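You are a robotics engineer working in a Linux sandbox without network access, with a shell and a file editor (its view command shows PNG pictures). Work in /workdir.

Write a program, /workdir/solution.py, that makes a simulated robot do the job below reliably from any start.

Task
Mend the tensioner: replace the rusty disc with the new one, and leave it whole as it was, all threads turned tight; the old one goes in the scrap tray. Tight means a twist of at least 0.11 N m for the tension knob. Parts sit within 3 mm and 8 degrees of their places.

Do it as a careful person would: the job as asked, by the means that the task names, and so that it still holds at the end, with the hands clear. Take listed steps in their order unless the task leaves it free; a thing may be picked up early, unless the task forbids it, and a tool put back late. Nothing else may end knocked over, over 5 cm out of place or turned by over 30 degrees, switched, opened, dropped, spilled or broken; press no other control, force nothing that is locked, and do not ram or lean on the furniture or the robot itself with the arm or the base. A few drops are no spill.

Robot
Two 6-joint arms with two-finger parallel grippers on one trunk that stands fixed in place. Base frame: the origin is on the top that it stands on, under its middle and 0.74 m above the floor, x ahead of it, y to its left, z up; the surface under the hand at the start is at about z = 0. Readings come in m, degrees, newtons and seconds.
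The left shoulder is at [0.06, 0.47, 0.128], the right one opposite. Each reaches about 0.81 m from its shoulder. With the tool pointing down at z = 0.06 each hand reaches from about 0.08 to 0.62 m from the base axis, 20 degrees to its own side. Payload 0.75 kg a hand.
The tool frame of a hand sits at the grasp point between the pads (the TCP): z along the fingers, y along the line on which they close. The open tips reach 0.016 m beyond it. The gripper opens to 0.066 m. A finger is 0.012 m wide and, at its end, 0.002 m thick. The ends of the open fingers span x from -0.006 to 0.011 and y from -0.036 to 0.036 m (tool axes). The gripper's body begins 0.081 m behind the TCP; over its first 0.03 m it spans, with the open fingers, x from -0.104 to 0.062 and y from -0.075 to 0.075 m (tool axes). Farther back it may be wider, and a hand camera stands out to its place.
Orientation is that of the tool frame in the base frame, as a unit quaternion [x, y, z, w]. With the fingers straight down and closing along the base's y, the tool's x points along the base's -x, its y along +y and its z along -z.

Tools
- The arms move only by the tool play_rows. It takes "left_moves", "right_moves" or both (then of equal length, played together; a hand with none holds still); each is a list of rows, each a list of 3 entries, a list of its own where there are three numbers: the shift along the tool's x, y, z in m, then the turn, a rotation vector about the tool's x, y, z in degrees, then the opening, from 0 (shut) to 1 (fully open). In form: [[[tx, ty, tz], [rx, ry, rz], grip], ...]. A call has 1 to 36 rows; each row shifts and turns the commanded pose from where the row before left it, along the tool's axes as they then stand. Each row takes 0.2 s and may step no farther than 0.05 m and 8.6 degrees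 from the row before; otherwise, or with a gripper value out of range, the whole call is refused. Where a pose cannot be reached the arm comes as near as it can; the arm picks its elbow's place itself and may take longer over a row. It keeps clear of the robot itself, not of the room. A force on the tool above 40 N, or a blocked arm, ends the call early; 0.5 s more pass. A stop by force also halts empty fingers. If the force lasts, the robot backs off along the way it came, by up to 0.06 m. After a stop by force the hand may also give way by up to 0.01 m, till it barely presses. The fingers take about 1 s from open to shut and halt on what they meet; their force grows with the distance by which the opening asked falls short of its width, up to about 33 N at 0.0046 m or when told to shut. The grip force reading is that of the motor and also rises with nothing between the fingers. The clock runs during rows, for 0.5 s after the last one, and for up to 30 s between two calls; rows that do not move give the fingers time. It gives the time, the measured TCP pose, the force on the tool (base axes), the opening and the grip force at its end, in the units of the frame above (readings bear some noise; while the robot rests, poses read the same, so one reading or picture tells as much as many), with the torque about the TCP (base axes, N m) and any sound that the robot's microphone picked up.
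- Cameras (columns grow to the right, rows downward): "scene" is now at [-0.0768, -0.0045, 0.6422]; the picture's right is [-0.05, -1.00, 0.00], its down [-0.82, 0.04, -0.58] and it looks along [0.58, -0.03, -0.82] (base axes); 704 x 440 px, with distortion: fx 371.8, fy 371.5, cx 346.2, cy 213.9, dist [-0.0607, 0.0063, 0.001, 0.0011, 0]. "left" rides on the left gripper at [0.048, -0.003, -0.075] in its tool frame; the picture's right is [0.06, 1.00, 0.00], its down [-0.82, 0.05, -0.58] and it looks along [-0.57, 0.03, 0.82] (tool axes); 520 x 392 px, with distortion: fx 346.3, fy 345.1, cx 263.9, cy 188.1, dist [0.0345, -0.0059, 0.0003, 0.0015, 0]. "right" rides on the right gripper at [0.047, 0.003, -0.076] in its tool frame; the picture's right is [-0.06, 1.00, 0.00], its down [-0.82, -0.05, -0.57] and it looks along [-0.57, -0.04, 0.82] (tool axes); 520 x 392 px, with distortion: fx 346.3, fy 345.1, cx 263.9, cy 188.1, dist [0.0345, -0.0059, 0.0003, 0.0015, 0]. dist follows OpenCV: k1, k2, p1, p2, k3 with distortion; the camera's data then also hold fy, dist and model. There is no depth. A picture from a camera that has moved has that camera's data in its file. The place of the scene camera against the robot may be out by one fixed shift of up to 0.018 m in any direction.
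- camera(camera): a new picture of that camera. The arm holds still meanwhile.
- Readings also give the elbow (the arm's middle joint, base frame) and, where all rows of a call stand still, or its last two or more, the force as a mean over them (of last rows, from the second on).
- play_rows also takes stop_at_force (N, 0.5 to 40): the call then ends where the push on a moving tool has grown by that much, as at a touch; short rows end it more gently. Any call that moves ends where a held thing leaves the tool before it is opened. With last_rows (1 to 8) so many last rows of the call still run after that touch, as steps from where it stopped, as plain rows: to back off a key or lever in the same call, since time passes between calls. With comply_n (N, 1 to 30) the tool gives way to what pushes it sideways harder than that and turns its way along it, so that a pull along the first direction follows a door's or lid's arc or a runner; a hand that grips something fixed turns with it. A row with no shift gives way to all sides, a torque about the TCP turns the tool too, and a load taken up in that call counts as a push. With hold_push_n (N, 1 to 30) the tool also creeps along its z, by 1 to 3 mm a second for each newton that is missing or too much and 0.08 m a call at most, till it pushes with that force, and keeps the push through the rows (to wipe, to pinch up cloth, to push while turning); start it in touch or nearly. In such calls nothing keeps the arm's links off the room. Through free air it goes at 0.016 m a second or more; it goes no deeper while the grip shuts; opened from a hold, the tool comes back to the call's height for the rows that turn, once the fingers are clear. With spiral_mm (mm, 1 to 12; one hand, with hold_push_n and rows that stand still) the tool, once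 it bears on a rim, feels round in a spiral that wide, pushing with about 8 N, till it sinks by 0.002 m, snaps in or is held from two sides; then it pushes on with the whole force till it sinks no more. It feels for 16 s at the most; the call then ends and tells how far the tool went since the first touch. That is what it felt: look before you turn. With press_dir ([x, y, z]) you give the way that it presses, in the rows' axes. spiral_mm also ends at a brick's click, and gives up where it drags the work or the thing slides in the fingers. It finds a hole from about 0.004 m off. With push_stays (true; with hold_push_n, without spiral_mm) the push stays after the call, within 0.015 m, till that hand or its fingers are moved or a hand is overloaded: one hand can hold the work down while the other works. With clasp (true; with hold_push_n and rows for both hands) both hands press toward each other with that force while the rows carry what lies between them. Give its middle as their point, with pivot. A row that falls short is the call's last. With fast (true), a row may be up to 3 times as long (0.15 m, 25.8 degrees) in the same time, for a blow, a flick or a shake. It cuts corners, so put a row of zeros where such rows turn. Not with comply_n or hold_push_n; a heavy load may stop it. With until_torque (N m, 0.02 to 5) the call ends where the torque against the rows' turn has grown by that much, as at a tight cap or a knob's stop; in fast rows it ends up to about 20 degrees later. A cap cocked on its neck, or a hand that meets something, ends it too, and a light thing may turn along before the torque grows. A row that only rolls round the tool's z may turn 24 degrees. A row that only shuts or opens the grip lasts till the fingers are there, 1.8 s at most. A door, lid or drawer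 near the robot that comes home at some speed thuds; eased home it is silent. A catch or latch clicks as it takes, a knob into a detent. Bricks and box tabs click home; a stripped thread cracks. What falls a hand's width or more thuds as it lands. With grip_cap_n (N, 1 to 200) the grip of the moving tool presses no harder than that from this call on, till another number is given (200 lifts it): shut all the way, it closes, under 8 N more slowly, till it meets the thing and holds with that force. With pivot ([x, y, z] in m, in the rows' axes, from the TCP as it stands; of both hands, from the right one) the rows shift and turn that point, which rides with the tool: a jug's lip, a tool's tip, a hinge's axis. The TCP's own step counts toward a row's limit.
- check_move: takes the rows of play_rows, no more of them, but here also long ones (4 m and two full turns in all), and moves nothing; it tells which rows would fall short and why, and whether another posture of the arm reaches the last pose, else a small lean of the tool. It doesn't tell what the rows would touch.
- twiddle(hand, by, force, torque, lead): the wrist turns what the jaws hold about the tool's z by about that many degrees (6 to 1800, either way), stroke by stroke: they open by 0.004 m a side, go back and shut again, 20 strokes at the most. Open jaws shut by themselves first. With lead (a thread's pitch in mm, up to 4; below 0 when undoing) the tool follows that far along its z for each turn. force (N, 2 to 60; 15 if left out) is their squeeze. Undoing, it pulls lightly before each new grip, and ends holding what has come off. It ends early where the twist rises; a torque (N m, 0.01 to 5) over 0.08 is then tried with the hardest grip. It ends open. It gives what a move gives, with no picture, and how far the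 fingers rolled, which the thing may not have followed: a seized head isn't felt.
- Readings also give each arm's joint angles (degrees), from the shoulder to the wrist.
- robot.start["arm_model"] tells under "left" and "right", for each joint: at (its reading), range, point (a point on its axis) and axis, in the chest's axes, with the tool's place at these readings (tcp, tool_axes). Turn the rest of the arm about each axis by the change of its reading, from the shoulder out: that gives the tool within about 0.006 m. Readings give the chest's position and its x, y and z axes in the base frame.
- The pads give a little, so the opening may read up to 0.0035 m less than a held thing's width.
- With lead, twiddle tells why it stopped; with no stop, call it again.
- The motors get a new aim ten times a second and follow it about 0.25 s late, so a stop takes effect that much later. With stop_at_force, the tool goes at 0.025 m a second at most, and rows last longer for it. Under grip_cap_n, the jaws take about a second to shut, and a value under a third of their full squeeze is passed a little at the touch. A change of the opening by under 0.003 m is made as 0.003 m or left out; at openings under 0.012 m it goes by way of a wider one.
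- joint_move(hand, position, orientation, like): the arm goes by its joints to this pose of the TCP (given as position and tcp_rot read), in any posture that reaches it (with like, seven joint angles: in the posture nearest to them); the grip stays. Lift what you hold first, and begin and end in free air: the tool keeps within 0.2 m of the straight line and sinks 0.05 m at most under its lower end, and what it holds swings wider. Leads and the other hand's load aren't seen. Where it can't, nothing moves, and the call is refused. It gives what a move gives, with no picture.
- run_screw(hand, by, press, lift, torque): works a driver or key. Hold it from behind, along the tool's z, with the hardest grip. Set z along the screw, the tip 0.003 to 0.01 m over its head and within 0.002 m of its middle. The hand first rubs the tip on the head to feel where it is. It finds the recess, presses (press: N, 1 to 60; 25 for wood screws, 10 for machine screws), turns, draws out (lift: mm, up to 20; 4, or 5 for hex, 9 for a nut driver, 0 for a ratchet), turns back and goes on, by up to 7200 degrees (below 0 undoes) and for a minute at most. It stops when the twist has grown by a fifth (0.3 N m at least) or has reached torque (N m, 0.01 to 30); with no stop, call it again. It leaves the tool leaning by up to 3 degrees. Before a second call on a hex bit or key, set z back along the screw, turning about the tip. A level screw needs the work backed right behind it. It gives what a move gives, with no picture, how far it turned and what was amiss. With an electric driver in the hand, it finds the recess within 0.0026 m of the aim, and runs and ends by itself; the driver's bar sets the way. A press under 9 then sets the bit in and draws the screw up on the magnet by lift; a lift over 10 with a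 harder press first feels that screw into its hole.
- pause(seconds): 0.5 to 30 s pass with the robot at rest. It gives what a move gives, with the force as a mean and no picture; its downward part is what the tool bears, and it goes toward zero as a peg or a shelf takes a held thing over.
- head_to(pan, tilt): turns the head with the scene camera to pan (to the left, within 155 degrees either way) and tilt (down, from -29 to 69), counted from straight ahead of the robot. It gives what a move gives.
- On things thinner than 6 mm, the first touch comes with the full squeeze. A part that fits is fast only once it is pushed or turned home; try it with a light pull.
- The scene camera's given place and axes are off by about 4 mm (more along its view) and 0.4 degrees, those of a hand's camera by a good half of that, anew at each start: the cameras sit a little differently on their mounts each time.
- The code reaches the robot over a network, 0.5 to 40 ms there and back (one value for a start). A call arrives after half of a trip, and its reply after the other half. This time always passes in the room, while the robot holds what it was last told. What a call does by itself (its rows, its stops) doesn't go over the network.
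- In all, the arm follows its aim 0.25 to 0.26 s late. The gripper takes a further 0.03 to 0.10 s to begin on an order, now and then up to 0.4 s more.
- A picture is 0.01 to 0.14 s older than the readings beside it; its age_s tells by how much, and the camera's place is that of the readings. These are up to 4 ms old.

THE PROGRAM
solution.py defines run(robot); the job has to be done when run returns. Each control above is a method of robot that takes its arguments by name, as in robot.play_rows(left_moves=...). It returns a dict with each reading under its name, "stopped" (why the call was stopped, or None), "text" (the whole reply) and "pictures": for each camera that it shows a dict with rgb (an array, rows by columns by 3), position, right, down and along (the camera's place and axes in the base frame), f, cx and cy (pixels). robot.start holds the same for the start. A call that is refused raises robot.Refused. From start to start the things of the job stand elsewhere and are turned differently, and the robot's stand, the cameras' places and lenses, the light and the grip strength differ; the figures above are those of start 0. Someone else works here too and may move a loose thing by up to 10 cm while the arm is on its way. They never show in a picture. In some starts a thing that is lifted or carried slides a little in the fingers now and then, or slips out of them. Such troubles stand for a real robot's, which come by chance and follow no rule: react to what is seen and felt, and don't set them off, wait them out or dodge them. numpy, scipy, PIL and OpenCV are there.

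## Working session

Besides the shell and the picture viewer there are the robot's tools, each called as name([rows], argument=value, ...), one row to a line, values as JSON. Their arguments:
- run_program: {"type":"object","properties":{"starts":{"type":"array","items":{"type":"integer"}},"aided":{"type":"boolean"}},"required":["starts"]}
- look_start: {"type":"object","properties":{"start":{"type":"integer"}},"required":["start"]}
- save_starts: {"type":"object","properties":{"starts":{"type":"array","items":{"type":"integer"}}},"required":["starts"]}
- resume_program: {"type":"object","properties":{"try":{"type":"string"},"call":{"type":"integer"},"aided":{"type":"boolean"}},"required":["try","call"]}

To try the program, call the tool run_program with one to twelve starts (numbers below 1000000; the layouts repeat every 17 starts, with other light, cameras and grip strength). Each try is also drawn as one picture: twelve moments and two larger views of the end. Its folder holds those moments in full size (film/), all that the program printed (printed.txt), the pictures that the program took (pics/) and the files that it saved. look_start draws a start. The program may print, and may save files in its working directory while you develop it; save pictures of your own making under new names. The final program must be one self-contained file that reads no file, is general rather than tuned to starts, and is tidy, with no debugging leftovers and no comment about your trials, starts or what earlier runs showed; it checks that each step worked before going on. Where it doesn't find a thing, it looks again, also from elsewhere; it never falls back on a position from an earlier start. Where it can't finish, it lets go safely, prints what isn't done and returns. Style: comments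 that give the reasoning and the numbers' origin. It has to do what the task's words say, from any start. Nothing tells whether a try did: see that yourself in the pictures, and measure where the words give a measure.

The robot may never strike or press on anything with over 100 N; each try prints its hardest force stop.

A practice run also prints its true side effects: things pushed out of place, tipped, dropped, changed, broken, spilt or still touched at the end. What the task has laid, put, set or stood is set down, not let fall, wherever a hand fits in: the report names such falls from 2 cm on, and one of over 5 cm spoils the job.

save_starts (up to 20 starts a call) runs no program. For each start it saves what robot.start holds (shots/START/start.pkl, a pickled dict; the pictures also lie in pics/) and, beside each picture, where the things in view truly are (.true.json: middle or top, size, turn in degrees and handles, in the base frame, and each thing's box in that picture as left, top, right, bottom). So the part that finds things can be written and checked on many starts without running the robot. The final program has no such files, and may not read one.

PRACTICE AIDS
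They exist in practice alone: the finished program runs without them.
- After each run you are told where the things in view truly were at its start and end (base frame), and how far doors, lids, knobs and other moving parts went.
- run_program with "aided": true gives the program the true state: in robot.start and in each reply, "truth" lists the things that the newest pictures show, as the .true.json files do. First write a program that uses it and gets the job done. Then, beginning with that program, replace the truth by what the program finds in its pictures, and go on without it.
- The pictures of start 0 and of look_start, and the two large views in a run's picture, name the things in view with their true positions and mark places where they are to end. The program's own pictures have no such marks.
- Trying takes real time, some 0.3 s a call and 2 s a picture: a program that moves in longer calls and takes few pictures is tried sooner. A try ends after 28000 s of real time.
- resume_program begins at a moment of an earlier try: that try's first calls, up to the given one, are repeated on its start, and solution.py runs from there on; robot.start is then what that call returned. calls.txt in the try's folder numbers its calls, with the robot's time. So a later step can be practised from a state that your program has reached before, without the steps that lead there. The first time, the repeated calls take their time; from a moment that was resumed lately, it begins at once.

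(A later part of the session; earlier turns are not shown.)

run_program(starts=[1,2,4,5,6,7,13,14], aided=true)

```text
start 1: the program ran to its end; ended at 229 s after 152 calls; force stops 0; side effects: tension rusty was dropped, not set down; picture: runs/014_start1/film.png
truly, at the start (base frame, m): tensioner deck middle [0.265, -0.09, 0.051], turned -90.0 degrees; disc middle [0.265, 0.0, 0.053], turned -90.0 degrees; disc middle [0.265, 0.0, 0.057], turned -90.0 degrees; spring cup middle [0.265, 0.0, 0.062], turned -90.0 degrees; disc middle [0.265, -0.06, 0.053], turned -90.0 degrees; disc middle [0.265, -0.06, 0.057], turned -90.0 degrees; spring cup middle [0.265, -0.06, 0.062], turned -90.0 degrees; tension spring middle [0.265, -0.06, 0.071], turned -90.0 degrees; disc middle [0.265, -0.12, 0.053], turned -90.0 degrees; new disc middle [0.227, -0.265, 0.021], turned 93.0 degrees; spring cup middle [0.265, -0.12, 0.062], turned -90.0 degrees; disc middle [0.265, -0.18, 0.053], turned -90.0 degrees; disc middle [0.265, -0.18, 0.057], turned -90.0 degrees; spring cup middle [0.265, -0.18, 0.062], turned -90.0 degrees; tension knob middle [0.265, 0.0, 0.09], turned -90.0 degrees; tension knob middle [0.265, -0.06, 0.09], turned -90.0 degrees
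truly, at the end (base frame, m): tensioner deck middle [0.265, -0.09, 0.051], turned -90.0 degrees; disc middle [0.265, 0.0, 0.053], turned -90.0 degrees; disc middle [0.265, 0.0, 0.057], turned -90.0 degrees; spring cup middle [0.265, 0.0, 0.062], turned -90.0 degrees; disc middle [0.265, -0.06, 0.053], turned -90.0 degrees; disc middle [0.265, -0.06, 0.057], turned -90.0 degrees; spring cup middle [0.265, -0.06, 0.062], turned -90.0 degrees; disc middle [0.266, -0.12, 0.053], turned -85.0 degrees; new disc middle [0.227, -0.264, 0.021], turned 93.0 degrees; spring cup middle [0.35, -0.108, 0.015], turned -178.0 degrees; tension spring middle [0.35, -0.108, 0.023], turned -178.0 degrees; disc middle [0.265, -0.18, 0.053], turned -90.0 degrees; disc middle [0.265, -0.18, 0.057], turned -90.0 degrees; spring cup middle [0.265, -0.18, 0.062], turned -90.0 degrees; tension knob middle [0.265, 0.0, 0.09], turned -90.0 degrees; tension knob middle [0.265, -0.06, 0.09], turned -90.0 degrees
Hitch: the rusty disc slipped.
Hitch: the rusty disc is not in sight.
Hitch: the rusty disc is not in sight.
Hitch: the rusty disc is not in sight.
Hitch: the rusty disc is not in sight.
Hitch: the rusty disc is not in sight.
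Not done: put the rusty disc in the tray; put the new disc on; put the cup and spring back; put the knob back; tighten the knob; check the tensioner.
calls 153 real 477

start 2: the program ran to its end; ended at 418 s after 282 calls; force stops 0; side effects: none; picture: runs/014_start2/film.png
truly, at the start (base frame, m): tensioner deck middle [0.265, -0.09, 0.051], turned -90.0 degrees; disc middle [0.265, 0.0, 0.053], turned -90.0 degrees; disc middle [0.265, 0.0, 0.057], turned -90.0 degrees; spring cup middle [0.265, 0.0, 0.062], turned -90.0 degrees; tension spring middle [0.265, 0.0, 0.071], turned -90.0 degrees; disc middle [0.265, -0.06, 0.053], turned -90.0 degrees; disc middle [0.265, -0.06, 0.057], turned -90.0 degrees; spring cup middle [0.265, -0.06, 0.062], turned -90.0 degrees; tension spring middle [0.265, -0.06, 0.071], turned -90.0 degrees; disc middle [0.265, -0.12, 0.053], turned -90.0 degrees; new disc middle [0.217, -0.256, 0.021], turned 89.0 degrees; spring cup middle [0.265, -0.12, 0.062], turned -90.0 degrees; disc middle [0.265, -0.18, 0.053], turned -90.0 degrees; disc middle [0.265, -0.18, 0.057], turned -90.0 degrees; spring cup middle [0.265, -0.18, 0.062], turned -90.0 degrees; tension knob middle [0.265, 0.0, 0.09], turned -90.0 degrees
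truly, at the end (base frame, m): tensioner deck middle [0.265, -0.089, 0.051], turned -90.0 degrees; disc middle [0.265, 0.001, 0.053], turned -90.0 degrees; disc middle [0.265, 0.001, 0.057], turned -90.0 degrees; spring cup middle [0.265, 0.001, 0.062], turned -90.0 degrees; disc middle [0.265, -0.059, 0.053], turned -90.0 degrees; disc middle [0.265, -0.059, 0.057], turned -90.0 degrees; spring cup middle [0.265, -0.059, 0.062], turned -90.0 degrees; disc middle [0.265, -0.119, 0.053], turned -90.0 degrees; new disc middle [0.265, -0.12, 0.057], turned 60.0 degrees; spring cup middle [0.265, -0.12, 0.062], turned -90.0 degrees; disc middle [0.265, -0.179, 0.053], turned -90.0 degrees; disc middle [0.265, -0.179, 0.057], turned -90.0 degrees; spring cup middle [0.265, -0.179, 0.062], turned -90.0 degrees; tension spring middle [0.265, -0.179, 0.071], turned -90.0 degrees; tension knob middle [0.265, 0.001, 0.09], turned -90.0 degrees; tension knob middle [0.265, -0.059, 0.09], turned -90.0 degrees
Hitch: the rusty disc slipped.
Done.
calls 283 real 931

start 4: the program ran to its end; ended at 447 s after 282 calls; force stops 0; side effects: none; picture: runs/014_start4/film.png
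truly, at the start (base frame, m): tensioner deck middle [0.215, -0.04, 0.051], turned -90.0 degrees; disc middle [0.215, 0.05, 0.053], turned -90.0 degrees; disc middle [0.215, 0.05, 0.057], turned -90.0 degrees; spring cup middle [0.215, 0.05, 0.062], turned -90.0 degrees; disc middle [0.215, -0.01, 0.057], turned -90.0 degrees; spring cup middle [0.215, -0.01, 0.062], turned -90.0 degrees; disc middle [0.215, -0.07, 0.053], turned -90.0 degrees; new disc middle [0.176, -0.23, 0.021], turned 90.0 degrees; spring cup middle [0.215, -0.07, 0.062], turned -90.0 degrees; disc middle [0.215, -0.13, 0.053], turned -90.0 degrees; disc middle [0.215, -0.13, 0.057], turned -90.0 degrees; spring cup middle [0.215, -0.13, 0.062], turned -90.0 degrees; tension knob middle [0.215, 0.05, 0.09], turned -90.0 degrees; tension knob middle [0.215, -0.01, 0.09], turned -90.0 degrees; tension knob middle [0.215, -0.07, 0.09], turned -90.0 degrees; tension knob middle [0.215, -0.13, 0.09], turned -90.0 degrees
truly, at the end (base frame, m): tensioner deck middle [0.215, -0.039, 0.051], turned -90.0 degrees; disc middle [0.215, 0.051, 0.053], turned -90.0 degrees; disc middle [0.215, 0.051, 0.057], turned -90.0 degrees; spring cup middle [0.215, 0.051, 0.062], turned -90.0 degrees; disc middle [0.215, -0.009, 0.053], turned -90.0 degrees; disc middle [0.215, -0.009, 0.057], turned -90.0 degrees; spring cup middle [0.215, -0.009, 0.062], turned -90.0 degrees; disc middle [0.215, -0.07, 0.053], turned -90.0 degrees; new disc middle [0.216, -0.069, 0.057], turned 90.0 degrees; spring cup middle [0.216, -0.069, 0.062], turned -91.0 degrees; disc middle [0.215, -0.129, 0.057], turned -90.0 degrees; spring cup middle [0.215, -0.129, 0.062], turned -90.0 degrees; tension knob middle [0.215,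 0.051, 0.09], turned -90.0 degrees; tension knob middle [0.215, -0.009, 0.09], turned -90.0 degrees; tension knob middle [0.215, -0.069, 0.09], turned 167.0 degrees; tension knob middle [0.215, -0.129, 0.09], turned -90.0 degrees
Done.
calls 283 real 1057

start 5: the program ran to its end; ended at 395 s after 205 calls; force stops 0; side effects: none; picture: runs/014_start5/film.png
truly, at the start (base frame, m): tensioner deck middle [0.216, -0.039, 0.061], turned -93.0 degrees; disc middle [0.22, 0.051, 0.07], turned -93.0 degrees; disc middle [0.22, 0.051, 0.074], turned -93.0 degrees; spring cup middle [0.22, 0.05, 0.08], turned -93.0 degrees; disc middle [0.218, -0.009, 0.066], turned -93.0 degrees; disc middle [0.218, -0.01, 0.07], turned -93.0 degrees; spring cup middle [0.218, -0.01, 0.075], turned -93.0 degrees; disc middle [0.215, -0.068, 0.061], turned -92.0 degrees; new disc middle [0.156, -0.253, 0.021], turned 88.0 degrees; spring cup middle [0.215, -0.069, 0.07], turned -92.0 degrees; disc middle [0.212, -0.128, 0.056], turned -94.0 degrees; disc middle [0.212, -0.129, 0.06], turned -94.0 degrees; spring cup middle [0.212, -0.129, 0.065], turned -94.0 degrees; tension knob middle [0.222, 0.048, 0.108], turned -93.0 degrees; tension knob middle [0.219, -0.012, 0.103], turned -93.0 degrees; tension knob middle [0.217, -0.072, 0.098], turned -93.0 degrees
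truly, at the end (base frame, m): tensioner deck middle [0.216, -0.039, 0.061], turned -93.0 degrees; disc middle [0.22, 0.051, 0.07], turned -93.0 degrees; disc middle [0.22, 0.051, 0.074], turned -93.0 degrees; spring cup middle [0.221, 0.05, 0.08], turned -93.0 degrees; disc middle [0.218, -0.009, 0.066], turned -93.0 degrees; disc middle [0.218, -0.009, 0.07], turned -93.0 degrees; spring cup middle [0.218, -0.01, 0.075], turned -93.0 degrees; disc middle [0.215, -0.068, 0.061], turned -92.0 degrees; new disc middle [0.156, -0.253, 0.021], turned 88.0 degrees; spring cup middle [0.32, -0.126, 0.015], turned 180.0 degrees; tension spring middle [0.32, -0.126, 0.023], turned 180.0 degrees; disc middle [0.212, -0.128, 0.056], turned -94.0 degrees; disc middle [0.212, -0.128, 0.06], turned -94.0 degrees; spring cup middle [0.213, -0.129, 0.065], turned -94.0 degrees; tension knob middle [0.222, 0.048, 0.108], turned -93.0 degrees; tension knob middle [0.22, -0.012, 0.103], turned -93.0 degrees
Hitch: the rusty disc is not where it was.
Hitch: the rusty disc is not where it was.
Hitch: the rusty disc is not where it was.
Hitch: the rusty disc is not where it was.
Hitch: the rusty disc is not where it was.
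Hitch: the rusty disc is not where it was.
Not done: put the rusty disc in the tray; put the new disc on; put the cup and spring back; put the knob back; tighten the knob; check the tensioner.
calls 206 real 675

start 6: the program ran to its end; ended at 243 s after 145 calls; force stops 0; side effects: none; picture: runs/014_start6/film.png
truly, at the start (base frame, m): tensioner deck middle [0.265, -0.04, 0.051], turned -90.0 degrees; disc middle [0.265, 0.05, 0.053], turned -90.0 degrees; disc middle [0.265, 0.05, 0.057], turned -90.0 degrees; spring cup middle [0.265, 0.05, 0.062], turned -90.0 degrees; disc middle [0.265, -0.01, 0.053], turned -90.0 degrees; disc middle [0.265, -0.01, 0.057], turned -90.0 degrees; spring cup middle [0.265, -0.01, 0.062], turned -90.0 degrees; disc middle [0.265, -0.07, 0.053], turned -90.0 degrees; new disc middle [0.213, -0.182, 0.021], turned 89.0 degrees; spring cup middle [0.265, -0.07, 0.062], turned -90.0 degrees; tension spring middle [0.265, -0.07, 0.071], turned -90.0 degrees; disc middle [0.265, -0.13, 0.053], turned -90.0 degrees; disc middle [0.265, -0.13, 0.057], turned -90.0 degrees; spring cup middle [0.265, -0.13, 0.062], turned -90.0 degrees; tension knob middle [0.265, 0.05, 0.09], turned -90.0 degrees; tension knob middle [0.265, -0.01, 0.09], turned -90.0 degrees
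truly, at the end (base frame, m): tensioner deck middle [0.264, -0.042, 0.051], turned -91.0 degrees; disc middle [0.265, 0.048, 0.053], turned -91.0 degrees; disc middle [0.265, 0.048, 0.057], turned -90.0 degrees; spring cup middle [0.265, 0.048, 0.062], turned -91.0 degrees; tension spring middle [0.265, 0.048, 0.071], turned -90.0 degrees; disc middle [0.264, -0.012, 0.053], turned -90.0 degrees; disc middle [0.264, -0.012, 0.057], turned -91.0 degrees; spring cup middle [0.264, -0.012, 0.062], turned -90.0 degrees; tension spring middle [0.264, -0.012, 0.071], turned -91.0 degrees; disc middle [0.264, -0.072, 0.053], turned -88.0 degrees; new disc middle [0.213, -0.183, 0.021], turned 89.0 degrees; spring cup middle [0.357, -0.057, 0.015], turned -3.0 degrees; tension spring middle [0.357, -0.057, 0.023], turned -3.0 degrees; disc middle [0.263, -0.132, 0.053], turned -90.0 degrees; disc middle [0.263, -0.132, 0.057], turned -91.0 degrees; spring cup middle [0.263, -0.132, 0.062], turned -90.0 degrees
Hitch: the left arm did not get through.
Hitch: the left arm did not get through.
Hitch: the left arm did not get through.
Hitch: the left arm did not get through.
Hitch: the left arm did not get through.
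Hitch: the left arm did not get through.
Not done: put the rusty disc in the tray; put the new disc on; put the cup and spring back; put the knob back; tighten the knob; check the tensioner.
calls 146 real 521

start 7: the program ran to its end; ended at 446 s after 287 calls; force stops 0; side effects: none; picture: runs/014_start7/film.png
truly, at the start (base frame, m): tensioner deck middle [0.274, -0.092, 0.055], turned -86.0 degrees; disc middle [0.269, -0.002, 0.058], turned -86.0 degrees; disc middle [0.269, -0.002, 0.062], turned -86.0 degrees; spring cup middle [0.27, -0.002, 0.067], turned -86.0 degrees; disc middle [0.273, -0.062, 0.058], turned -86.0 degrees; disc middle [0.273, -0.062, 0.062], turned -86.0 degrees; spring cup middle [0.274, -0.062, 0.067], turned -86.0 degrees; tension spring middle [0.275, -0.062, 0.075], turned -86.0 degrees; disc middle [0.277, -0.122, 0.058], turned -86.0 degrees; new disc middle [0.235, -0.222, 0.023], turned 87.0 degrees; spring cup middle [0.278, -0.122, 0.067], turned -86.0 degrees; tension spring middle [0.279, -0.121, 0.075], turned -86.0 degrees; disc middle [0.28, -0.182, 0.058], turned -86.0 degrees; disc middle [0.281, -0.182, 0.062], turned -86.0 degrees; spring cup middle [0.282, -0.182, 0.067], turned -86.0 degrees; tension knob middle [0.274, -0.002, 0.095], turned -86.0 degrees
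truly, at the end (base frame, m): tensioner deck middle [0.281, -0.068, 0.051], turned -81.0 degrees; disc middle [0.268, 0.021, 0.057], turned -81.0 degrees; spring cup middle [0.268, 0.021, 0.062], turned -81.0 degrees; disc middle [0.277, -0.038, 0.053], turned -81.0 degrees; disc middle [0.277, -0.038, 0.057], turned -81.0 degrees; spring cup middle [0.277, -0.038, 0.062], turned -81.0 degrees; disc middle [0.286, -0.098, 0.053], turned -80.0 degrees; new disc middle [0.286, -0.098, 0.057], turned 85.0 degrees; spring cup middle [0.286, -0.097, 0.062], turned -79.0 degrees; disc middle [0.295, -0.157, 0.053], turned -81.0 degrees; disc middle [0.295, -0.157, 0.057], turned -82.0 degrees; spring cup middle [0.295, -0.157, 0.062], turned -81.0 degrees; tension spring middle [0.295, -0.157, 0.071], turned -81.0 degrees; tension knob middle [0.268, 0.021, 0.09], turned -81.0 degrees; tension knob middle [0.277, -0.038, 0.09], turned -81.0 degrees; tension knob middle [0.286, -0.098, 0.09], turned -142.0 degrees
Done.
calls 288 real 1001

start 13: the program ran to its end; ended at 448 s after 286 calls; force stops 0; side effects: none; picture: runs/014_start13/film.png
truly, at the start (base frame, m): tensioner deck middle [0.315, -0.09, 0.06], turned -90.0 degrees; disc middle [0.315, 0.0, 0.069], turned -90.0 degrees; disc middle [0.315, -0.001, 0.073], turned -90.0 degrees; spring cup middle [0.315, -0.001, 0.078], turned -90.0 degrees; tension spring middle [0.315, -0.002, 0.087], turned -90.0 degrees; disc middle [0.315, -0.06, 0.064], turned -90.0 degrees; disc middle [0.315, -0.061, 0.068], turned -90.0 degrees; spring cup middle [0.315, -0.061, 0.073], turned -90.0 degrees; disc middle [0.315, -0.12, 0.059], turned -90.0 degrees; new disc middle [0.269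, -0.343, 0.021], turned 89.0 degrees; spring cup middle [0.315, -0.12, 0.069], turned -90.0 degrees; disc middle [0.315, -0.181, 0.055], turned -90.0 degrees; disc middle [0.315, -0.181, 0.059], turned -90.0 degrees; spring cup middle [0.315, -0.181, 0.064], turned -90.0 degrees; tension knob middle [0.315, -0.003, 0.106], turned -90.0 degrees; tension knob middle [0.315, -0.063, 0.101], turned -90.0 degrees
truly, at the end (base frame, m): tensioner deck middle [0.318, -0.09, 0.06], turned -91.0 degrees; disc middle [0.32, 0.0, 0.069], turned -91.0 degrees; disc middle [0.32, 0.0, 0.073], turned -91.0 degrees; spring cup middle [0.32, -0.001, 0.078], turned -91.0 degrees; disc middle [0.319, -0.06, 0.064], turned -91.0 degrees; disc middle [0.319, -0.06, 0.068], turned -91.0 degrees; spring cup middle [0.319, -0.061, 0.073], turned -91.0 degrees; disc middle [0.317, -0.12, 0.059], turned -92.0 degrees; new disc middle [0.317, -0.12, 0.063], turned 70.0 degrees; spring cup middle [0.317, -0.121, 0.069], turned -92.0 degrees; disc middle [0.316, -0.18, 0.055], turned -91.0 degrees; disc middle [0.316, -0.18, 0.059], turned -91.0 degrees; spring cup middle [0.316, -0.181, 0.064], turned -91.0 degrees; tension spring middle [0.316, -0.181, 0.072], turned -91.0 degrees; tension knob middle [0.32, -0.003, 0.106], turned -91.0 degrees; tension knob middle [0.319, -0.063, 0.101], turned -91.0 degrees
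Done.
calls 287 real 956

start 14: the program ran to its end; ended at 443 s after 283 calls; force stops 0; side effects: none; picture: runs/014_start14/film.png
truly, at the start (base frame, m): tensioner deck middle [0.215, -0.04, 0.051], turned -90.0 degrees; disc middle [0.215, 0.05, 0.057], turned -90.0 degrees; spring cup middle [0.215, 0.05, 0.062], turned -90.0 degrees; disc middle [0.215, -0.01, 0.057], turned -90.0 degrees; spring cup middle [0.215, -0.01, 0.062], turned -90.0 degrees; new disc middle [0.185, -0.24, 0.021], turned 90.0 degrees; spring cup middle [0.215, -0.07, 0.062], turned -90.0 degrees; disc middle [0.215, -0.13, 0.057], turned -90.0 degrees; spring cup middle [0.215, -0.13, 0.062], turned -90.0 degrees; tension knob middle [0.215, 0.05, 0.09], turned -90.0 degrees; tension knob middle [0.215, -0.01, 0.09], turned -90.0 degrees; tension knob middle [0.215, -0.07, 0.09], turned -90.0 degrees; tension knob middle [0.215, -0.13, 0.09], turned -90.0 degrees; rusty disc middle [0.215, -0.07, 0.057], turned -90.0 degrees; scrap tray top [0.195, 0.141, 0.013], turned 167.0 degrees; scrap tray middle [0.195, 0.141, 0.019], turned 167.0 degrees
truly, at the end (base frame, m): tensioner deck middle [0.214, -0.041, 0.051], turned -91.0 degrees; disc middle [0.214, 0.049, 0.053], turned -91.0 degrees; disc middle [0.214, 0.049, 0.057], turned -91.0 degrees; spring cup middle [0.214, 0.049, 0.062], turned -91.0 degrees; disc middle [0.214, -0.011, 0.057], turned -91.0 degrees; spring cup middle [0.214, -0.011, 0.062], turned -91.0 degrees; disc middle [0.213, -0.071, 0.053], turned -91.0 degrees; new disc middle [0.213, -0.072, 0.057], turned 88.0 degrees; spring cup middle [0.213, -0.071, 0.062], turned -91.0 degrees; disc middle [0.213, -0.131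, 0.057], turned -91.0 degrees; spring cup middle [0.213, -0.131, 0.062], turned -91.0 degrees; tension knob middle [0.214, 0.049, 0.09], turned -90.0 degrees; tension knob middle [0.214, -0.011, 0.09], turned -90.0 degrees; tension knob middle [0.213, -0.071, 0.09], turned -176.0 degrees; tension knob middle [0.213, -0.131, 0.09], turned -90.0 degrees; rusty disc middle [0.194, 0.143, 0.015], turned -92.0 degrees
Done.
calls 284 real 1019
```

```bash
cd /workdir && ls && wc -l src/*.py && cat src/a_head.py && cat src/d_job.py
```

```text
build.sh
dev
lst.py
mont.py
old
pics
runs
shots
solution.py
src
start0
   98 src/a_head.py
  302 src/b_see.py
   86 src/b_table.py
  192 src/c_arm.py
  108 src/c_hand.py
  626 src/d_job.py
   10 src/z_run.py
 1422 total
"""Mend the yarn tensioner: swap its rusty disc for the new one."""
import itertools

import cv2
import numpy as np
from scipy.spatial.transform import Rotation

MM = 0.001
DEG = np.pi / 180
UP = np.array([0.0, 0.0, 1.0])
inv = np.linalg.inv

# ---------------------------------------------------------------------------
# Sizes of the kit, measured in calibrated pictures. A part's frame has its
# origin in the middle of its underside; the deck's y runs along the posts.
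# ---------------------------------------------------------------------------
MAT_TOP = 9 * MM
DECK_HALF = np.array([40, 125, 15]) * MM
DECK_EDGE = 4 * MM                                # radius of its rounded edges
POST_Y = np.array([90, 30, -30, -90]) * MM
KNOB_COLOURS = ("orange", "purple", "teal", "brown")   # in the order of POST_Y
POST_TOP = 84 * MM                                # heights over the deck's foot
DISC_SEAT, CUP_SEAT, KNOB_SEAT = 46 * MM, 48 * MM, 73 * MM
KNOB_FREE = 79 * MM                               # the knob at the end of its thread
PITCH = 1 * MM
STAND_TOP = 19 * MM                               # where the spare disc lies
TRAY_FLOOR, TRAY_RIM = 13 * MM, 29 * MM

# Round parts as rings of (radius, height).
KNOB = np.array([(12.45, 0), (13.25, 12.8), (10.5, 16.7)]) * MM
DISC = np.array([(10.25, 0), (15, 4)]) * MM
# The cup's wall mirrors the mat, so it is known by its rim and the spring in it.
CUP = np.array([(9.7, 11), (6.8, 24.2)]) * MM

# The fingertips: how far beyond the TCP, and their middle along the tool's x.
TIP, PAD = 15.35 * MM, 3.3 * MM

# Colours after white balance: ranges of hue (degrees), saturation and value.
COLOURS = {
    "mat": ((115, 170), (0.17, 1), (0.07, 9)),
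    "white": ((0, 360), (0, 0.2), (0.27, 9)),
    "orange": ((15, 40), (0.55, 1), (0.2, 9)),
    "purple": ((250, 300), (0.25, 1), (0.15, 9)),
    "teal": ((168, 205), (0.3, 1), (0.13, 9)),
    "brown": ((8, 40), (0.35, 1), (0.13, 9)),
    "rust": ((5, 32), (0.45, 1), (0.1, 9)),
    "red": ((345, 372), (0.45, 1), (0.12, 9)),
    "pink": ((335, 372), (0.12, 1), (0.12, 9)),       # the red tray where it shines
}


def unit(v):
    return v / np.linalg.norm(v, axis=-1, keepdims=True)


def turn(x=0.0, y=0.0, z=0.0):
    """Rotation matrix of a rotation vector in radians."""
    return Rotation.from_rotvec([x, y, z]).as_matrix()


def rotvec(matrix):
    return Rotation.from_matrix(matrix[:3, :3]).as_rotvec()


def pose(at=(0, 0, 0), axes=np.eye(3)):
    frame = np.eye(4)
    frame[:3, :3], frame[:3, 3] = axes, at
    return frame


def apply(frame, points):
    return np.asarray(points) @ frame[:3, :3].T + frame[:3, 3]


def raised(frame, height):
    return pose(frame[:3, 3] + height * UP, frame[:3, :3])


def heading(frame):
    """Turn of a frame about the vertical, read from its y axis."""
    return np.arctan2(-frame[0, 1], frame[1, 1])


def tilt(frame):
    return np.arccos(np.clip(frame[2, 2], -1, 1))


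def between(start, end, part):
    """The pose a part of the way from one pose to another."""
    spin = rotvec(inv(start) @ end)
    return pose(start[:3, 3] + part * (end - start)[:3, 3], start[:3, :3] @ turn(*(part * spin)))


def apart(a, b):
    """Level distance between points."""
    return np.linalg.norm((a - b)[..., :2], axis=-1)


# ---------------------------------------------------------------------------
# The job
# ---------------------------------------------------------------------------
ROLL_END = 168 * DEG     # the wrist rolls 175 degrees either way
STROKE = 2 * ROLL_END / (2 * np.pi) * PITCH
TRIES = 6
LIGHT = 12               # N: a grip in which the knob can shift, so that it does not drag the deck
TWIST = 0.19             # N m: the 0.11 asked for, with room for the wrist's friction and the reading's noise
# Viewpoints for calibrating each hand: fingertips in the deck's frame.
VIEWS = {"right": np.array([(-30, 0, 180), (-15, 20, 145), (-20, -30, 140)]) * MM,
         "left": np.array([(-20, 75, 150), (0, 100, 140)]) * MM}


class Job:
    def __init__(self, robot):
        self.robot = robot
        self.right, self.left = self.hands = Hand(robot, "right"), Hand(robot, "left")
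        self.scene_gains = white_balance(robot.start["pictures"]["scene"]["rgb"])
        self.scene_shift = np.zeros(3)
        self.calibrated = set()
        self.deck = self.post = self.mat = self.room = self.tray = None
        # The knob is held on the wrist's axis, so that a roll turns it on the spot.
        # The rusty disc is held by its upper half: any lower, and the disc under it may come too.
        self.knob = Part("knob", KNOB, None, KNOB_SEAT, 3.5 * MM, ahead=0)
        self.cup = Part("spring cup", CUP, "not mat", CUP_SEAT, 4 * MM)
        self.old = Part("rusty disc", DISC, "rust", DISC_SEAT, 1.5 * MM)
        self.new = Part("new disc", DISC, "not mat", DISC_SEAT, -1 * MM)
        self.new.on_post = False
        self.parts = self.knob, self.cup, self.old, self.new
        self.knob_height = KNOB_SEAT

    # -- knowing where things are --------------------------------------------
    def scene(self):
        data = self.robot.camera(camera="scene")["pictures"]["scene"]
        return Picture(data, pose(self.scene_shift) @ given_frame(data), self.scene_gains)

    def move_scene(self, picture, offset):
        """Correct the head camera's place, which is given only to 18 mm."""
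        self.scene_shift = self.scene_shift + offset
        picture.frame = pose(offset) @ picture.frame

    def on_post(self, height):
        """The deck's frame, moved to the post that is worked on and up it."""
        return self.deck @ pose((0, POST_Y[self.post], height))

    def overview(self):
        """Clear the view, and find the deck with the head's camera."""
        for hand in self.hands:
            self.withdraw(hand)
        for head in (None, (0, 56), (-20, 50), (20, 50)):
            if head:
                self.robot.head_to(pan=head[0], tilt=head[1])
            picture = self.scene()
            deck = search_deck(picture, self.post)
            if deck is not None:
                self.deck = grounded(deck)
                self.move_scene(picture, (self.deck - deck)[:3, 3])
                return picture
        raise Hitch("the tensioner is not in sight")

    def view_deck(self, hand, place):
        """Look at the deck from a place over it: the picture and the deck's pose in it, or None."""
        yaw = heading(self.deck)
        self.travel(hand, hand.eased(hand_at(pose(apply(self.deck, place), turn(z=yaw)), 0)))
        picture = hand.look()
        return picture, search_deck(picture, self.post, yaw)

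    def calibrate(self, hand):
        """Find how a hand is turned and shifted against its readings, from views of the deck.

        Returns how far the hand sees the deck from where it is believed to be,
        and how rusty the posts' discs look.
        """
        skews, rust = [], []
        for place in VIEWS[hand.side]:
            picture, seen = self.view_deck(hand, place)
            if seen is None:
                continue
            rust.append(rust_shares(picture, seen))
            skews.append(self.deck[:3, :3] @ seen[:3, :3].T @ hand.skew)
            in_view = apply(inv(hand.tool), seen[:3, 3])
            # The task puts the skew at 2 to 6 degrees: more means that the deck has been turned.
            if np.linalg.norm(rotvec(skews[-1])) > 9 * DEG:
                raise Hitch("the tensioner is not where it was")
            hand.skew = Rotation.from_matrix(skews).mean().as_matrix()
            offset = apply(hand.tool, in_view) - self.deck[:3, 3]
            hand.shift[2] -= offset[2]
            dbg("  skew", hand.side, rotvec(skews[-1]) / DEG, hand.shift / MM, offset / MM, rust[-1])  # DBG
        if not skews or np.linalg.norm(offset[:2]) > 30 * MM:
            raise Hitch("the tensioner is not where it was")
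        self.calibrated.add(hand.side)
        return offset * [1, 1, 0], np.mean(rust, 0)

    def survey(self):
        """Find the deck, its rusty disc, the tray and the free parts of the mat."""
        picture = self.overview()
        offset, rust = self.calibrate(self.right)
        # From here on, places are those that the right hand sees.
        self.deck = pose(offset) @ self.deck
        self.move_scene(picture, offset)
        if self.post is None:
            if rust.max() < 0.3:
                raise Hitch("no rusty disc is seen")
            self.post = int(rust.argmax())
            self.knob.colour = KNOB_COLOURS[self.post]
        green, _ = from_above(picture, "mat", MAT_TOP)
        self.mat = outline(green)
        self.room = depth_inside(green | (depth_inside(self.mat) < 8 * MM))      # from things on the mat
        self.tray = self.tray_spot(picture)
        if self.new.place is None:
            spots = self.candidates(picture, self.new, STAND_TOP)
            if not spots:
                raise Hitch("the new disc is not seen")
            self.new.place = spots[0]
        dbg("  survey", self.deck[:3, 3], rotvec(self.deck) / DEG, "tray", self.tray, "new", self.new.place[:3, 3])  # DBG

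    def track_deck(self, picture):
        """Correct the deck's pose from a close picture: it slides easily."""
        knobs = knob_seats(self.post, self.knob_height if self.knob.on_post else None)
        # A deck that lies with an end on something may also sink.
        sinks = tilt(self.deck) > 1 * DEG
        slack = np.r_[3 * MM, 3 * MM, (0.1 + 0.4 * sinks) * MM, 0.2 * sinks * DEG, 0, 2 * DEG]
        deck, good, share = fit(picture, deck_shape(knobs), self.deck, slack, 12)
        colours = [picture.share(apply(deck, ring_points([(11 * MM, 12 * MM)]) + seat), colour)
                   for colour, seat in knobs]
        dbg("  deck", (deck @ inv(self.deck) @ self.on_post(POST_TOP) - self.on_post(POST_TOP))[:3, 3] / MM, rotvec(inv(self.deck) @ deck) / DEG, good, round(share, 2), np.round(colours, 1))  # DBG
        if good < 20 or share < 0.22 or any(colour < 0.4 for colour in colours):
            raise Hitch("the tensioner is not where it was")
        self.deck = deck

    def loose(self, but=None):
        return [part for part in self.parts
                if part is not but and not (part.on_post or part.lost) and part.place is not None]

    def candidates(self, picture, part, level):
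        """Poses on a level where a picture may show a part, best first."""
        hide_deck(picture, self.deck)
        area = self.mat.copy()
        for other in self.loose(part):
            area &= apart(GRID, other.place[:3, 3]) > other.radius
        colour = "not mat red" if part.colour == "not mat" else part.colour
        spots = round_spots(picture, colour, part.radius, level + part.rings[:, 1].mean(), area)
        return [pose((x, y, level)) for x, y, _ in spots]

    def sight(self, hand, part, frame, reach):
        """A part's pose from a hand picture, near a guess; None if it is not there."""
        picture = hand.look()
        best = (None, 0, 0)
        for level in (STAND_TOP, MAT_TOP) if part is self.new else (MAT_TOP,):
            # The guess slides along the line of sight to this level.
            ray = frame[:3, 3] - picture.eye
            guess = pose(ray * (level - frame[2, 3]) / ray[2]) @ frame
            found = fit(picture, part.shape, guess, np.r_[6 * MM, 6 * MM, 0.5 * MM, 0, 0, 0], reach)
            dbg("  seen", part.name, level, (found[0] - frame)[:3, 3] / MM, found[1], round(found[2], 2))  # DBG
            best = max(best, found, key=lambda item: item[1])
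        return best[0] if best[1] >= 12 and best[2] > (0.5 if part.rings is DISC else 0.3) else None

    def search(self, part):
        """Find a part that is not where it should be."""
        last = part.place[:3, 3]
        picture = self.overview_only()
        spots = self.candidates(picture, part, MAT_TOP)
        for spot in sorted(spots, key=lambda spot: apart(spot[:3, 3], last)):
            hand = self.right if self.right.reaches(spot[:3, 3]) else self.left
            frame = self.approach(hand, part, spot)
            self.ready(hand)
            hand.opening_to(FULL_OPENING)
            self.travel(hand, hand.eased(raised(part.grasp(frame), 90 * MM)))
            found = self.sight(hand, part, frame, 24)
            if found is not None:
                part.place, part.on_post, part.lost = found, False, False
                return
        if apart(last, self.on_post(0)[:3, 3]) < 50 * MM:
            part.on_post, part.lost = True, False          # the next grip will tell
            if part is self.knob:
                self.knob_height = KNOB_FREE
            return
        raise Hitch(f"the {part.name} is not in sight")

    def overview_only(self):
        for hand in self.hands:
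            self.withdraw(hand)
        return self.scene()

    def tray_spot(self, picture):
        """The place in the tray that is farthest from its walls and from the deck, or None."""
        red, _ = from_above(picture, "red", (TRAY_FLOOR + TRAY_RIM) / 2)
        room = np.minimum(depth_inside(outline(red)), deck_distance(self.deck, GRID + TRAY_RIM * UP) - 8 * MM)
        if room.max() < 20 * MM:
            return None
        return GRID[room > room.max() - 2 * MM].mean(0) + TRAY_FLOOR * UP

    # -- moving about --------------------------------------------------------
    def clearance(self, tool, width, part=None):
        """The hand's least distance from the deck, from other parts and from what stands behind the mat."""
        points = apply(tool, hand_points(width))
        gaps = [deck_distance(self.deck, points).min()]
        if self.mat is not None:
            gaps.append(GRID[self.mat][:, 0].max() + 10 * MM - points[:, 0].max())
        for other in self.loose(part):
            beside = apart(points, other.place[:3, 3]) - other.radius
            gaps.append(np.maximum(beside, points[:, 2] - other.place[2, 3] - other.height).min())
        return min(gaps)

    def approach(self, hand, part, place):
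        """A part's frame at a place, turned so that a hand has room to grip it there."""
        x, y, _ = place[:3, 3] - hand.shoulder
        yaws = heading(self.deck) + np.array([0, 30, -30, 60, -60, 88, -88]) * DEG
        frames = [pose(place[:3, 3], turn(z=yaw)) for yaw in yaws if abs(np.arctan2(y, x) - yaw) < ROLL_END - 5 * DEG]
        return max(frames, key=lambda frame: min(self.room_to_grip(part, frame), 12 * MM))

    def room_to_grip(self, part, frame):
        return self.clearance(part.grasp(frame), 2 * part.radius + GAP + 3 * MM, part)

    def safe_height(self):
        """Of the TCP, with the fingertips and what they hold well over the knobs."""
        top = 0.15 if self.deck is None else apply(self.deck, np.concatenate(deck_hull()))[:, 2].max()
< truncated lines 337-438 >
...  if height:
                hand.move(raised(part.grasp(frame), height), pace=15 * MM)
        if frame[2, 3] + part.height < MAT_TOP + 8 * MM:
            # A disc that lies flat is only caught with the fingertips right on the mat.
            hand.settle(hand_at(frame, 4 * MM, part.ahead), 1.5 * MM)
            hand.touch_down(hand_at(frame, 0, part.ahead))
        else:
            hand.settle(part.grasp(frame))
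        hand.look()  # DBG
        if not hand.grip(part, frame):
            part.lost = True
            raise Hitch(f"the {part.name} was missed")
        hand.move(raised(hand.tool, 22 * MM), pace=8 * MM, free=False)
        hand.check_load(hand.look())

    def pick(self, hand, part):
        self.ready(hand)
        if part.on_post:
            self.take_off(part)
        else:
            self.fetch(hand, part)

    # -- putting down --------------------------------------------------------
    def free_spot(self, part, hands):
        """The nearest free place on the mat where all these hands can grip a part."""
        room = np.minimum(self.room, deck_distance(self.deck, GRID + MAT_TOP * UP))
        for other in self.loose(part):
            room = np.minimum(room, apart(GRID, other.place[:3, 3]) - 25 * MM)
        # Little of the mat is in reach of both arms: that is kept for handing over, and used to the edge.
        free = (room > 25 * MM) & (depth_inside(self.mat) > (18 if len(hands) > 1 else 30) * MM)
        for hand in self.hands:
            free &= hand.reaches(GRID, 8 * MM) if hand in hands else apart(GRID, hand.shoulder) > REACH + 30 * MM
        spots = GRID[::2, ::5][free[::2, ::5]] + MAT_TOP * UP
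        spots = spots[apart(spots, hands[0].load[:3, 3]).argsort()]
        # Right over the knobs the gripper's body has 6 mm to spare; more is better.
        for need in (10 * MM, 5 * MM):
            for spot in spots:
                frames = [self.approach(hand, part, pose(spot)) for hand in hands]
                if min(self.room_to_grip(part, frame) for frame in frames) > need:
                    return frames[0]
        raise Hitch(f"there is no room for the {part.name}")

    def set_down(self, hand, place):
        """Lower the held part onto a place and let go; False if it meets something else first."""
        part = hand.held
        hand.move(hand.holding_at(raised(place, 8 * MM)), pace=12 * MM)
        if hand.touch_down(hand.holding_at(place)) > 8 * MM:
            return False
        part.place = pose([*hand.load[:2, 3], place[2, 3]])
        hand.let_go()
        hand.move(raised(hand.tool, 40 * MM), pace=15 * MM)
        return True

    def park(self, hand, *others):
        """Stand the held part on the mat, where this hand or others will take it up again."""
        part = hand.held
        place = self.free_spot(part, (hand, *others))
        dbg("  park", part.name, place[:3, 3], heading(place) / DEG)  # DBG
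        self.travel(hand, hand.holding_at(raised(place, 30 * MM)))
        hand.check_load(hand.look())
        if not self.set_down(hand, place):
            self.room = np.minimum(self.room, apart(GRID, place[:3, 3]))
            raise Hitch(f"something lies where the {part.name} was to stand")
        found = self.sight(hand, part, part.place, 12)
        if found is None:
            part.lost = True
            raise Hitch(f"the {part.name} does not stand where it was put")
        part.place = found

    def scrap(self, hand):
        """Lay the held disc into the tray."""
        part = hand.held
        if self.tray is None:
            raise Hitch("the tray is not in sight")
        place = self.approach(hand, part, pose(self.tray))
        self.travel(hand, hand.holding_at(raised(place, 45 * MM)))
        picture = hand.look()
        picture.cover(apply(hand.load, ring_points(part.rings)))
        floor = apply(place, ring_points([(12 * MM, 0), (22 * MM, 0)], 32))
        dbg("  tray", place[:3, 3], heading(place) / DEG, self.room_to_grip(part, place), picture.share(floor, "pink"))  # DBG
        if not (picture.share(floor, "pink") > 0.8 and self.set_down(hand, place)):
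            raise Hitch("the tray is not where it was")
        picture = hand.look()
        face = picture.share(apply(part.place, ring_points([(9 * MM, 1 * MM)])), "rust")
        around = picture.share(apply(part.place, ring_points([(21 * MM, 0)])), "pink")
        dbg("  in tray", face, around)  # DBG
        if not (face > 0.3 and around > 0.5):
            part.lost = True
            raise Hitch(f"the {part.name} is not in the tray")

    # -- the post ------------------------------------------------------------
    def sunk(self):
        """How far the held part's underside is below the top of the post."""
        return POST_TOP - apply(inv(self.deck), self.right.load[:3, 3])[2]

    def thread_on(self):
        """Get the post into the held part's hole."""
        hand, part = self.right, self.right.held
        self.travel(hand, hand.holding_at(self.on_post(POST_TOP + 18 * MM)))
        picture = hand.look()
        self.track_deck(picture)
        hand.check_load(picture)
        hand.settle(hand.holding_at(self.on_post(POST_TOP + 4 * MM)), 0.8 * MM)
        hand.look()  # DBG
        hand.press(hand.holding_at(self.on_post(POST_TOP - 7 * MM)))
        dbg("  probe", part.name, self.sunk() / MM)  # DBG
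        hand.look()  # DBG
        if self.sunk() < 2.5 * MM:
            hand.play(hand.still(4), hold_push_n=5, spiral_mm=4)
            dbg("  spiral", self.sunk() / MM, hand.miss(hand.holding_at(self.on_post(POST_TOP))) / MM, hand.force, hand.reply["time"], hand.reply["text"][-330:].replace("\n", " | "))  # DBG
            hand.look()  # DBG
        if self.sunk() < 2.5 * MM:
            raise Hitch(f"the {part.name} does not find the post")
        part.on_post = True
        # The post now says best where the part is in the hand.
        hand.in_hand[:2, 3] = apply(inv(hand.tool), self.on_post(POST_TOP - self.sunk())[:3, 3])[:2]

    def put_on(self, hand):
        """Slide the held part down the post to its seat."""
        part = hand.held
        self.thread_on()
        depth = POST_TOP - part.seat
        for _ in range(6):
            if self.sunk() > depth - 2 * MM:
                break
            if hand.press(hand.holding_at(self.on_post(POST_TOP - min(self.sunk() + 12 * MM, depth)))):
                hand.play(hand.lean())                     # it binds: ease off and go on
        dbg("  seated", part.name, self.sunk() / MM, depth / MM)  # DBG
        hand.look()  # DBG
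        hand.let_go()
        hand.move(hand_at(self.on_post(POST_TOP), 24 * MM), pace=15 * MM)
        hand.look()  # DBG

    # -- the knob ------------------------------------------------------------
    def is_fast(self):
        """A light pull tells whether the held knob is on its thread."""
        hand = self.right
        hand.play(hand.lean(7 * MM * self.deck[:3, 2]) + hand.still(2))
        dbg("  pull", hand.force)  # DBG
        if hand.force[2] > -BEARS:
            hand.move(hand.tool @ pose(-2.5 * MM * UP), free=False, rest=False)
        fast = hand.force[2] < -BEARS
        if fast:
            hand.play(hand.lean())
        return fast

    def face_deck(self):
        """Roll the wrist so that the camera sees the deck from the front; False if it does already."""
        hand = self.right
        facing = hand.solve(hand.as_read(hand_at(self.on_post(KNOB_SEAT), 0)), hand.joints * [1, 1, 1, 1, 1, 0])
        spin = facing[5] - hand.joints[5]
        return abs(spin) > 10 * DEG and hand.play(hand.rolling(spin))

    def grip_knob(self, roll, force=GRIP):
        """See where the knob is, centre the open jaws on it at a roll of the wrist and shut them."""
        hand = self.right
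        if self.face_deck():
            self.track_deck(hand.look())
        else:
            hand.move(self.knob.grasp(self.on_post(self.knob_height)), pace=15 * MM)
        knob = self.on_post(self.knob_height)
        if roll is not None:
            hand.play(hand.rolling(roll - hand.joints[5]))
        axes = hand.tool[:3, :3]
        upright = turn(*np.cross(axes[:, 2], -self.deck[:3, 2])) @ axes
        hand.settle(pose(self.knob.grasp(knob)[:3, 3], upright), 1.2 * MM, 3)
        if not hand.grip(self.knob, knob, force):
            self.knob.place, self.knob.lost = knob, True
            raise Hitch("the knob is not on the post")

    def unscrew(self):
        """Turn the knob off its thread, and keep hold of it."""
        hand = self.right
        for _ in range(14):
            self.grip_knob(ROLL_END)
            hand.play(hand.lean(1.5 * MM * self.deck[:3, 2]) + hand.rolling(-2 * ROLL_END))
            self.knob_height = min(self.knob_height + STROKE, KNOB_FREE)
            dbg("  stroke", hand.reply["time"], self.knob_height / MM, hand.force, hand.width)  # DBG
            if self.knob_height == KNOB_FREE and not self.is_fast():
                return
            hand.let_go()
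        raise Hitch("the knob does not come off")

    def set_on(self, hand):
        """Stand the held knob on the start of its thread."""
        self.thread_on()
        self.knob_height = KNOB_FREE
        hand.let_go()                                      # it rights itself, and is gripped anew for turning

    def tighten(self):
        """Turn the knob down, stroke by stroke, until it is tight."""
        hand = self.right
        if hand.tool[2, 3] > self.safe_height() - 10 * MM:
            self.over_post(self.knob)
        for _ in range(12):
            near = self.knob_height < KNOB_SEAT + 1.5 * STROKE
            self.grip_knob(-ROLL_END, GRIP if near else LIGHT)
            hand.play(hand.lean(-3 * MM * self.deck[:3, 2]))             # a slight push lets the thread catch
            while hand.joints[5] < ROLL_END - 20 * DEG:
                if hand.play(hand.rolling(ROLL_END - hand.joints[5], (8 if near else 23.5) * DEG), until_torque=0.1):
                    break
                dbg("  torque stop", hand.joints[5] / DEG, hand.torque)  # DBG
                if self.twist_holds():
                    hand.let_go()
                    return self.face_deck()
            self.knob_height = max(self.knob_height - STROKE, KNOB_SEAT)
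            dbg("  stroke", hand.reply["time"], self.knob_height / MM, hand.force, hand.torque, hand.width)  # DBG
            hand.let_go()
        raise Hitch("the knob does not get tight")

    def twist_holds(self):
        """Creep on with the hardest grip until the twist is reached; False if it does not build up.

        On its seat, the knob's twist grows by about 0.006 N m a degree.
        """
        hand, twists = self.right, []
        hand.play(hand.lean(), grip_cap_n=33)
        while len(twists) < 16 and hand.joints[5] < ROLL_END + 2 * DEG:
            hand.play(hand.rolling(2.5 * DEG) + hand.still(2))
            twists.append(hand.torque[2])
            dbg("    twist", hand.joints[5] / DEG, hand.torque, hand.force, hand.width)  # DBG
            if len(twists) >= 3 and not 0.06 < np.mean(twists[-3:]) < TWIST:
                return np.mean(twists[-3:]) >= TWIST
        return False

    def measure_knob(self, picture):
        """The knob's height on the post from a close picture, to about 1 mm; None if it is not there."""
        slack = np.r_[0.3 * MM, 0.3 * MM, 5 * MM, 0, 0, 0]
        frame, good, _ = fit(picture, self.knob.shape, self.on_post((KNOB_SEAT + KNOB_FREE) / 2), slack, 10)
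        dbg("  knob height", apply(inv(self.deck), frame[:3, 3])[2] / MM, good)  # DBG
        return apply(inv(self.deck), frame[:3, 3])[2] if good >= 12 else None

    # -- the steps -----------------------------------------------------------
    def free_new_disc(self):
        """If the deck lies on the new disc or too near it, slide the deck away by its knob."""
        hand = self.right
        for _ in range(3):
            frame = self.approach(hand, self.new, self.new.place)
            dbg("  room at new disc", self.room_to_grip(self.new, frame))  # DBG
            if self.room_to_grip(self.new, frame) > 3 * MM:
                return
            away = -np.sign(apply(inv(self.deck), frame[:3, 3])[1]) * unit(self.deck[:3, 1] * [1, 1, 0])
            self.over_post(self.knob)
            self.grip_knob(None)
            # The soft arm trails by about 12 mm under this drag.
            hand.move(pose(36 * MM * away) @ hand.tool, pace=4 * MM, free=False, rest=False)
            hand.let_go()
            self.new.place = None
            self.survey()
        raise Hitch("the new disc cannot be got at")

    def bring(self, part, hand, put):
        """Get a part into a hand, by way of the other one if need be, and put it somewhere."""
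        if part.lost:
            self.search(part)
        in_reach = hand is self.right if part.on_post else hand.reaches(part.place[:3, 3])
        if not in_reach:
            other = self.left if hand is self.right else self.right
            self.pick(other, part)
            self.park(other, hand)
        self.pick(hand, part)
        put(hand)

    def make_safe(self):
        """Free the hands without dropping or dragging anything."""
        for hand in self.hands:
            if hand.opening == 0 and (hand.held is None or hand.held.on_post):
                hand.let_go()
            self.rise(hand)
            if hand.held:
                self.park(hand)

    def persist(self, step):
        """Try a step until it works, looking at everything anew after each hitch."""
        for attempt in range(TRIES):
            try:
                if attempt:
                    self.make_safe()
                    self.survey()
                step()
                return True
            except Hitch as hitch:
                print(f"Hitch: {hitch}.")
                dbg("HITCH", hitch)  # DBG
        return False

    def finish(self):
        height = self.measure_knob(self.over_post(self.knob))
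        if height is None or abs(height - KNOB_SEAT) > 2.5 * MM:
            raise Hitch("the knob does not sit at its height")
        self.overview_only()

    def steps(self):
        right, left = self.hands
        return [
            ("find the tensioner and the parts", self.survey),
            ("free the new disc", self.free_new_disc),
            ("take the knob off", lambda: self.bring(self.knob, right, self.park)),
            ("take the cup and spring off", lambda: self.bring(self.cup, right, self.park)),
            ("put the rusty disc in the tray", lambda: self.bring(self.old, left, self.scrap)),
            ("put the new disc on", lambda: self.bring(self.new, right, self.put_on)),
            ("put the cup and spring back", lambda: self.bring(self.cup, right, self.put_on)),
            ("put the knob back", lambda: self.bring(self.knob, right, self.set_on)),
            ("tighten the knob", self.tighten),
            ("check the tensioner", self.finish),
        ]
```

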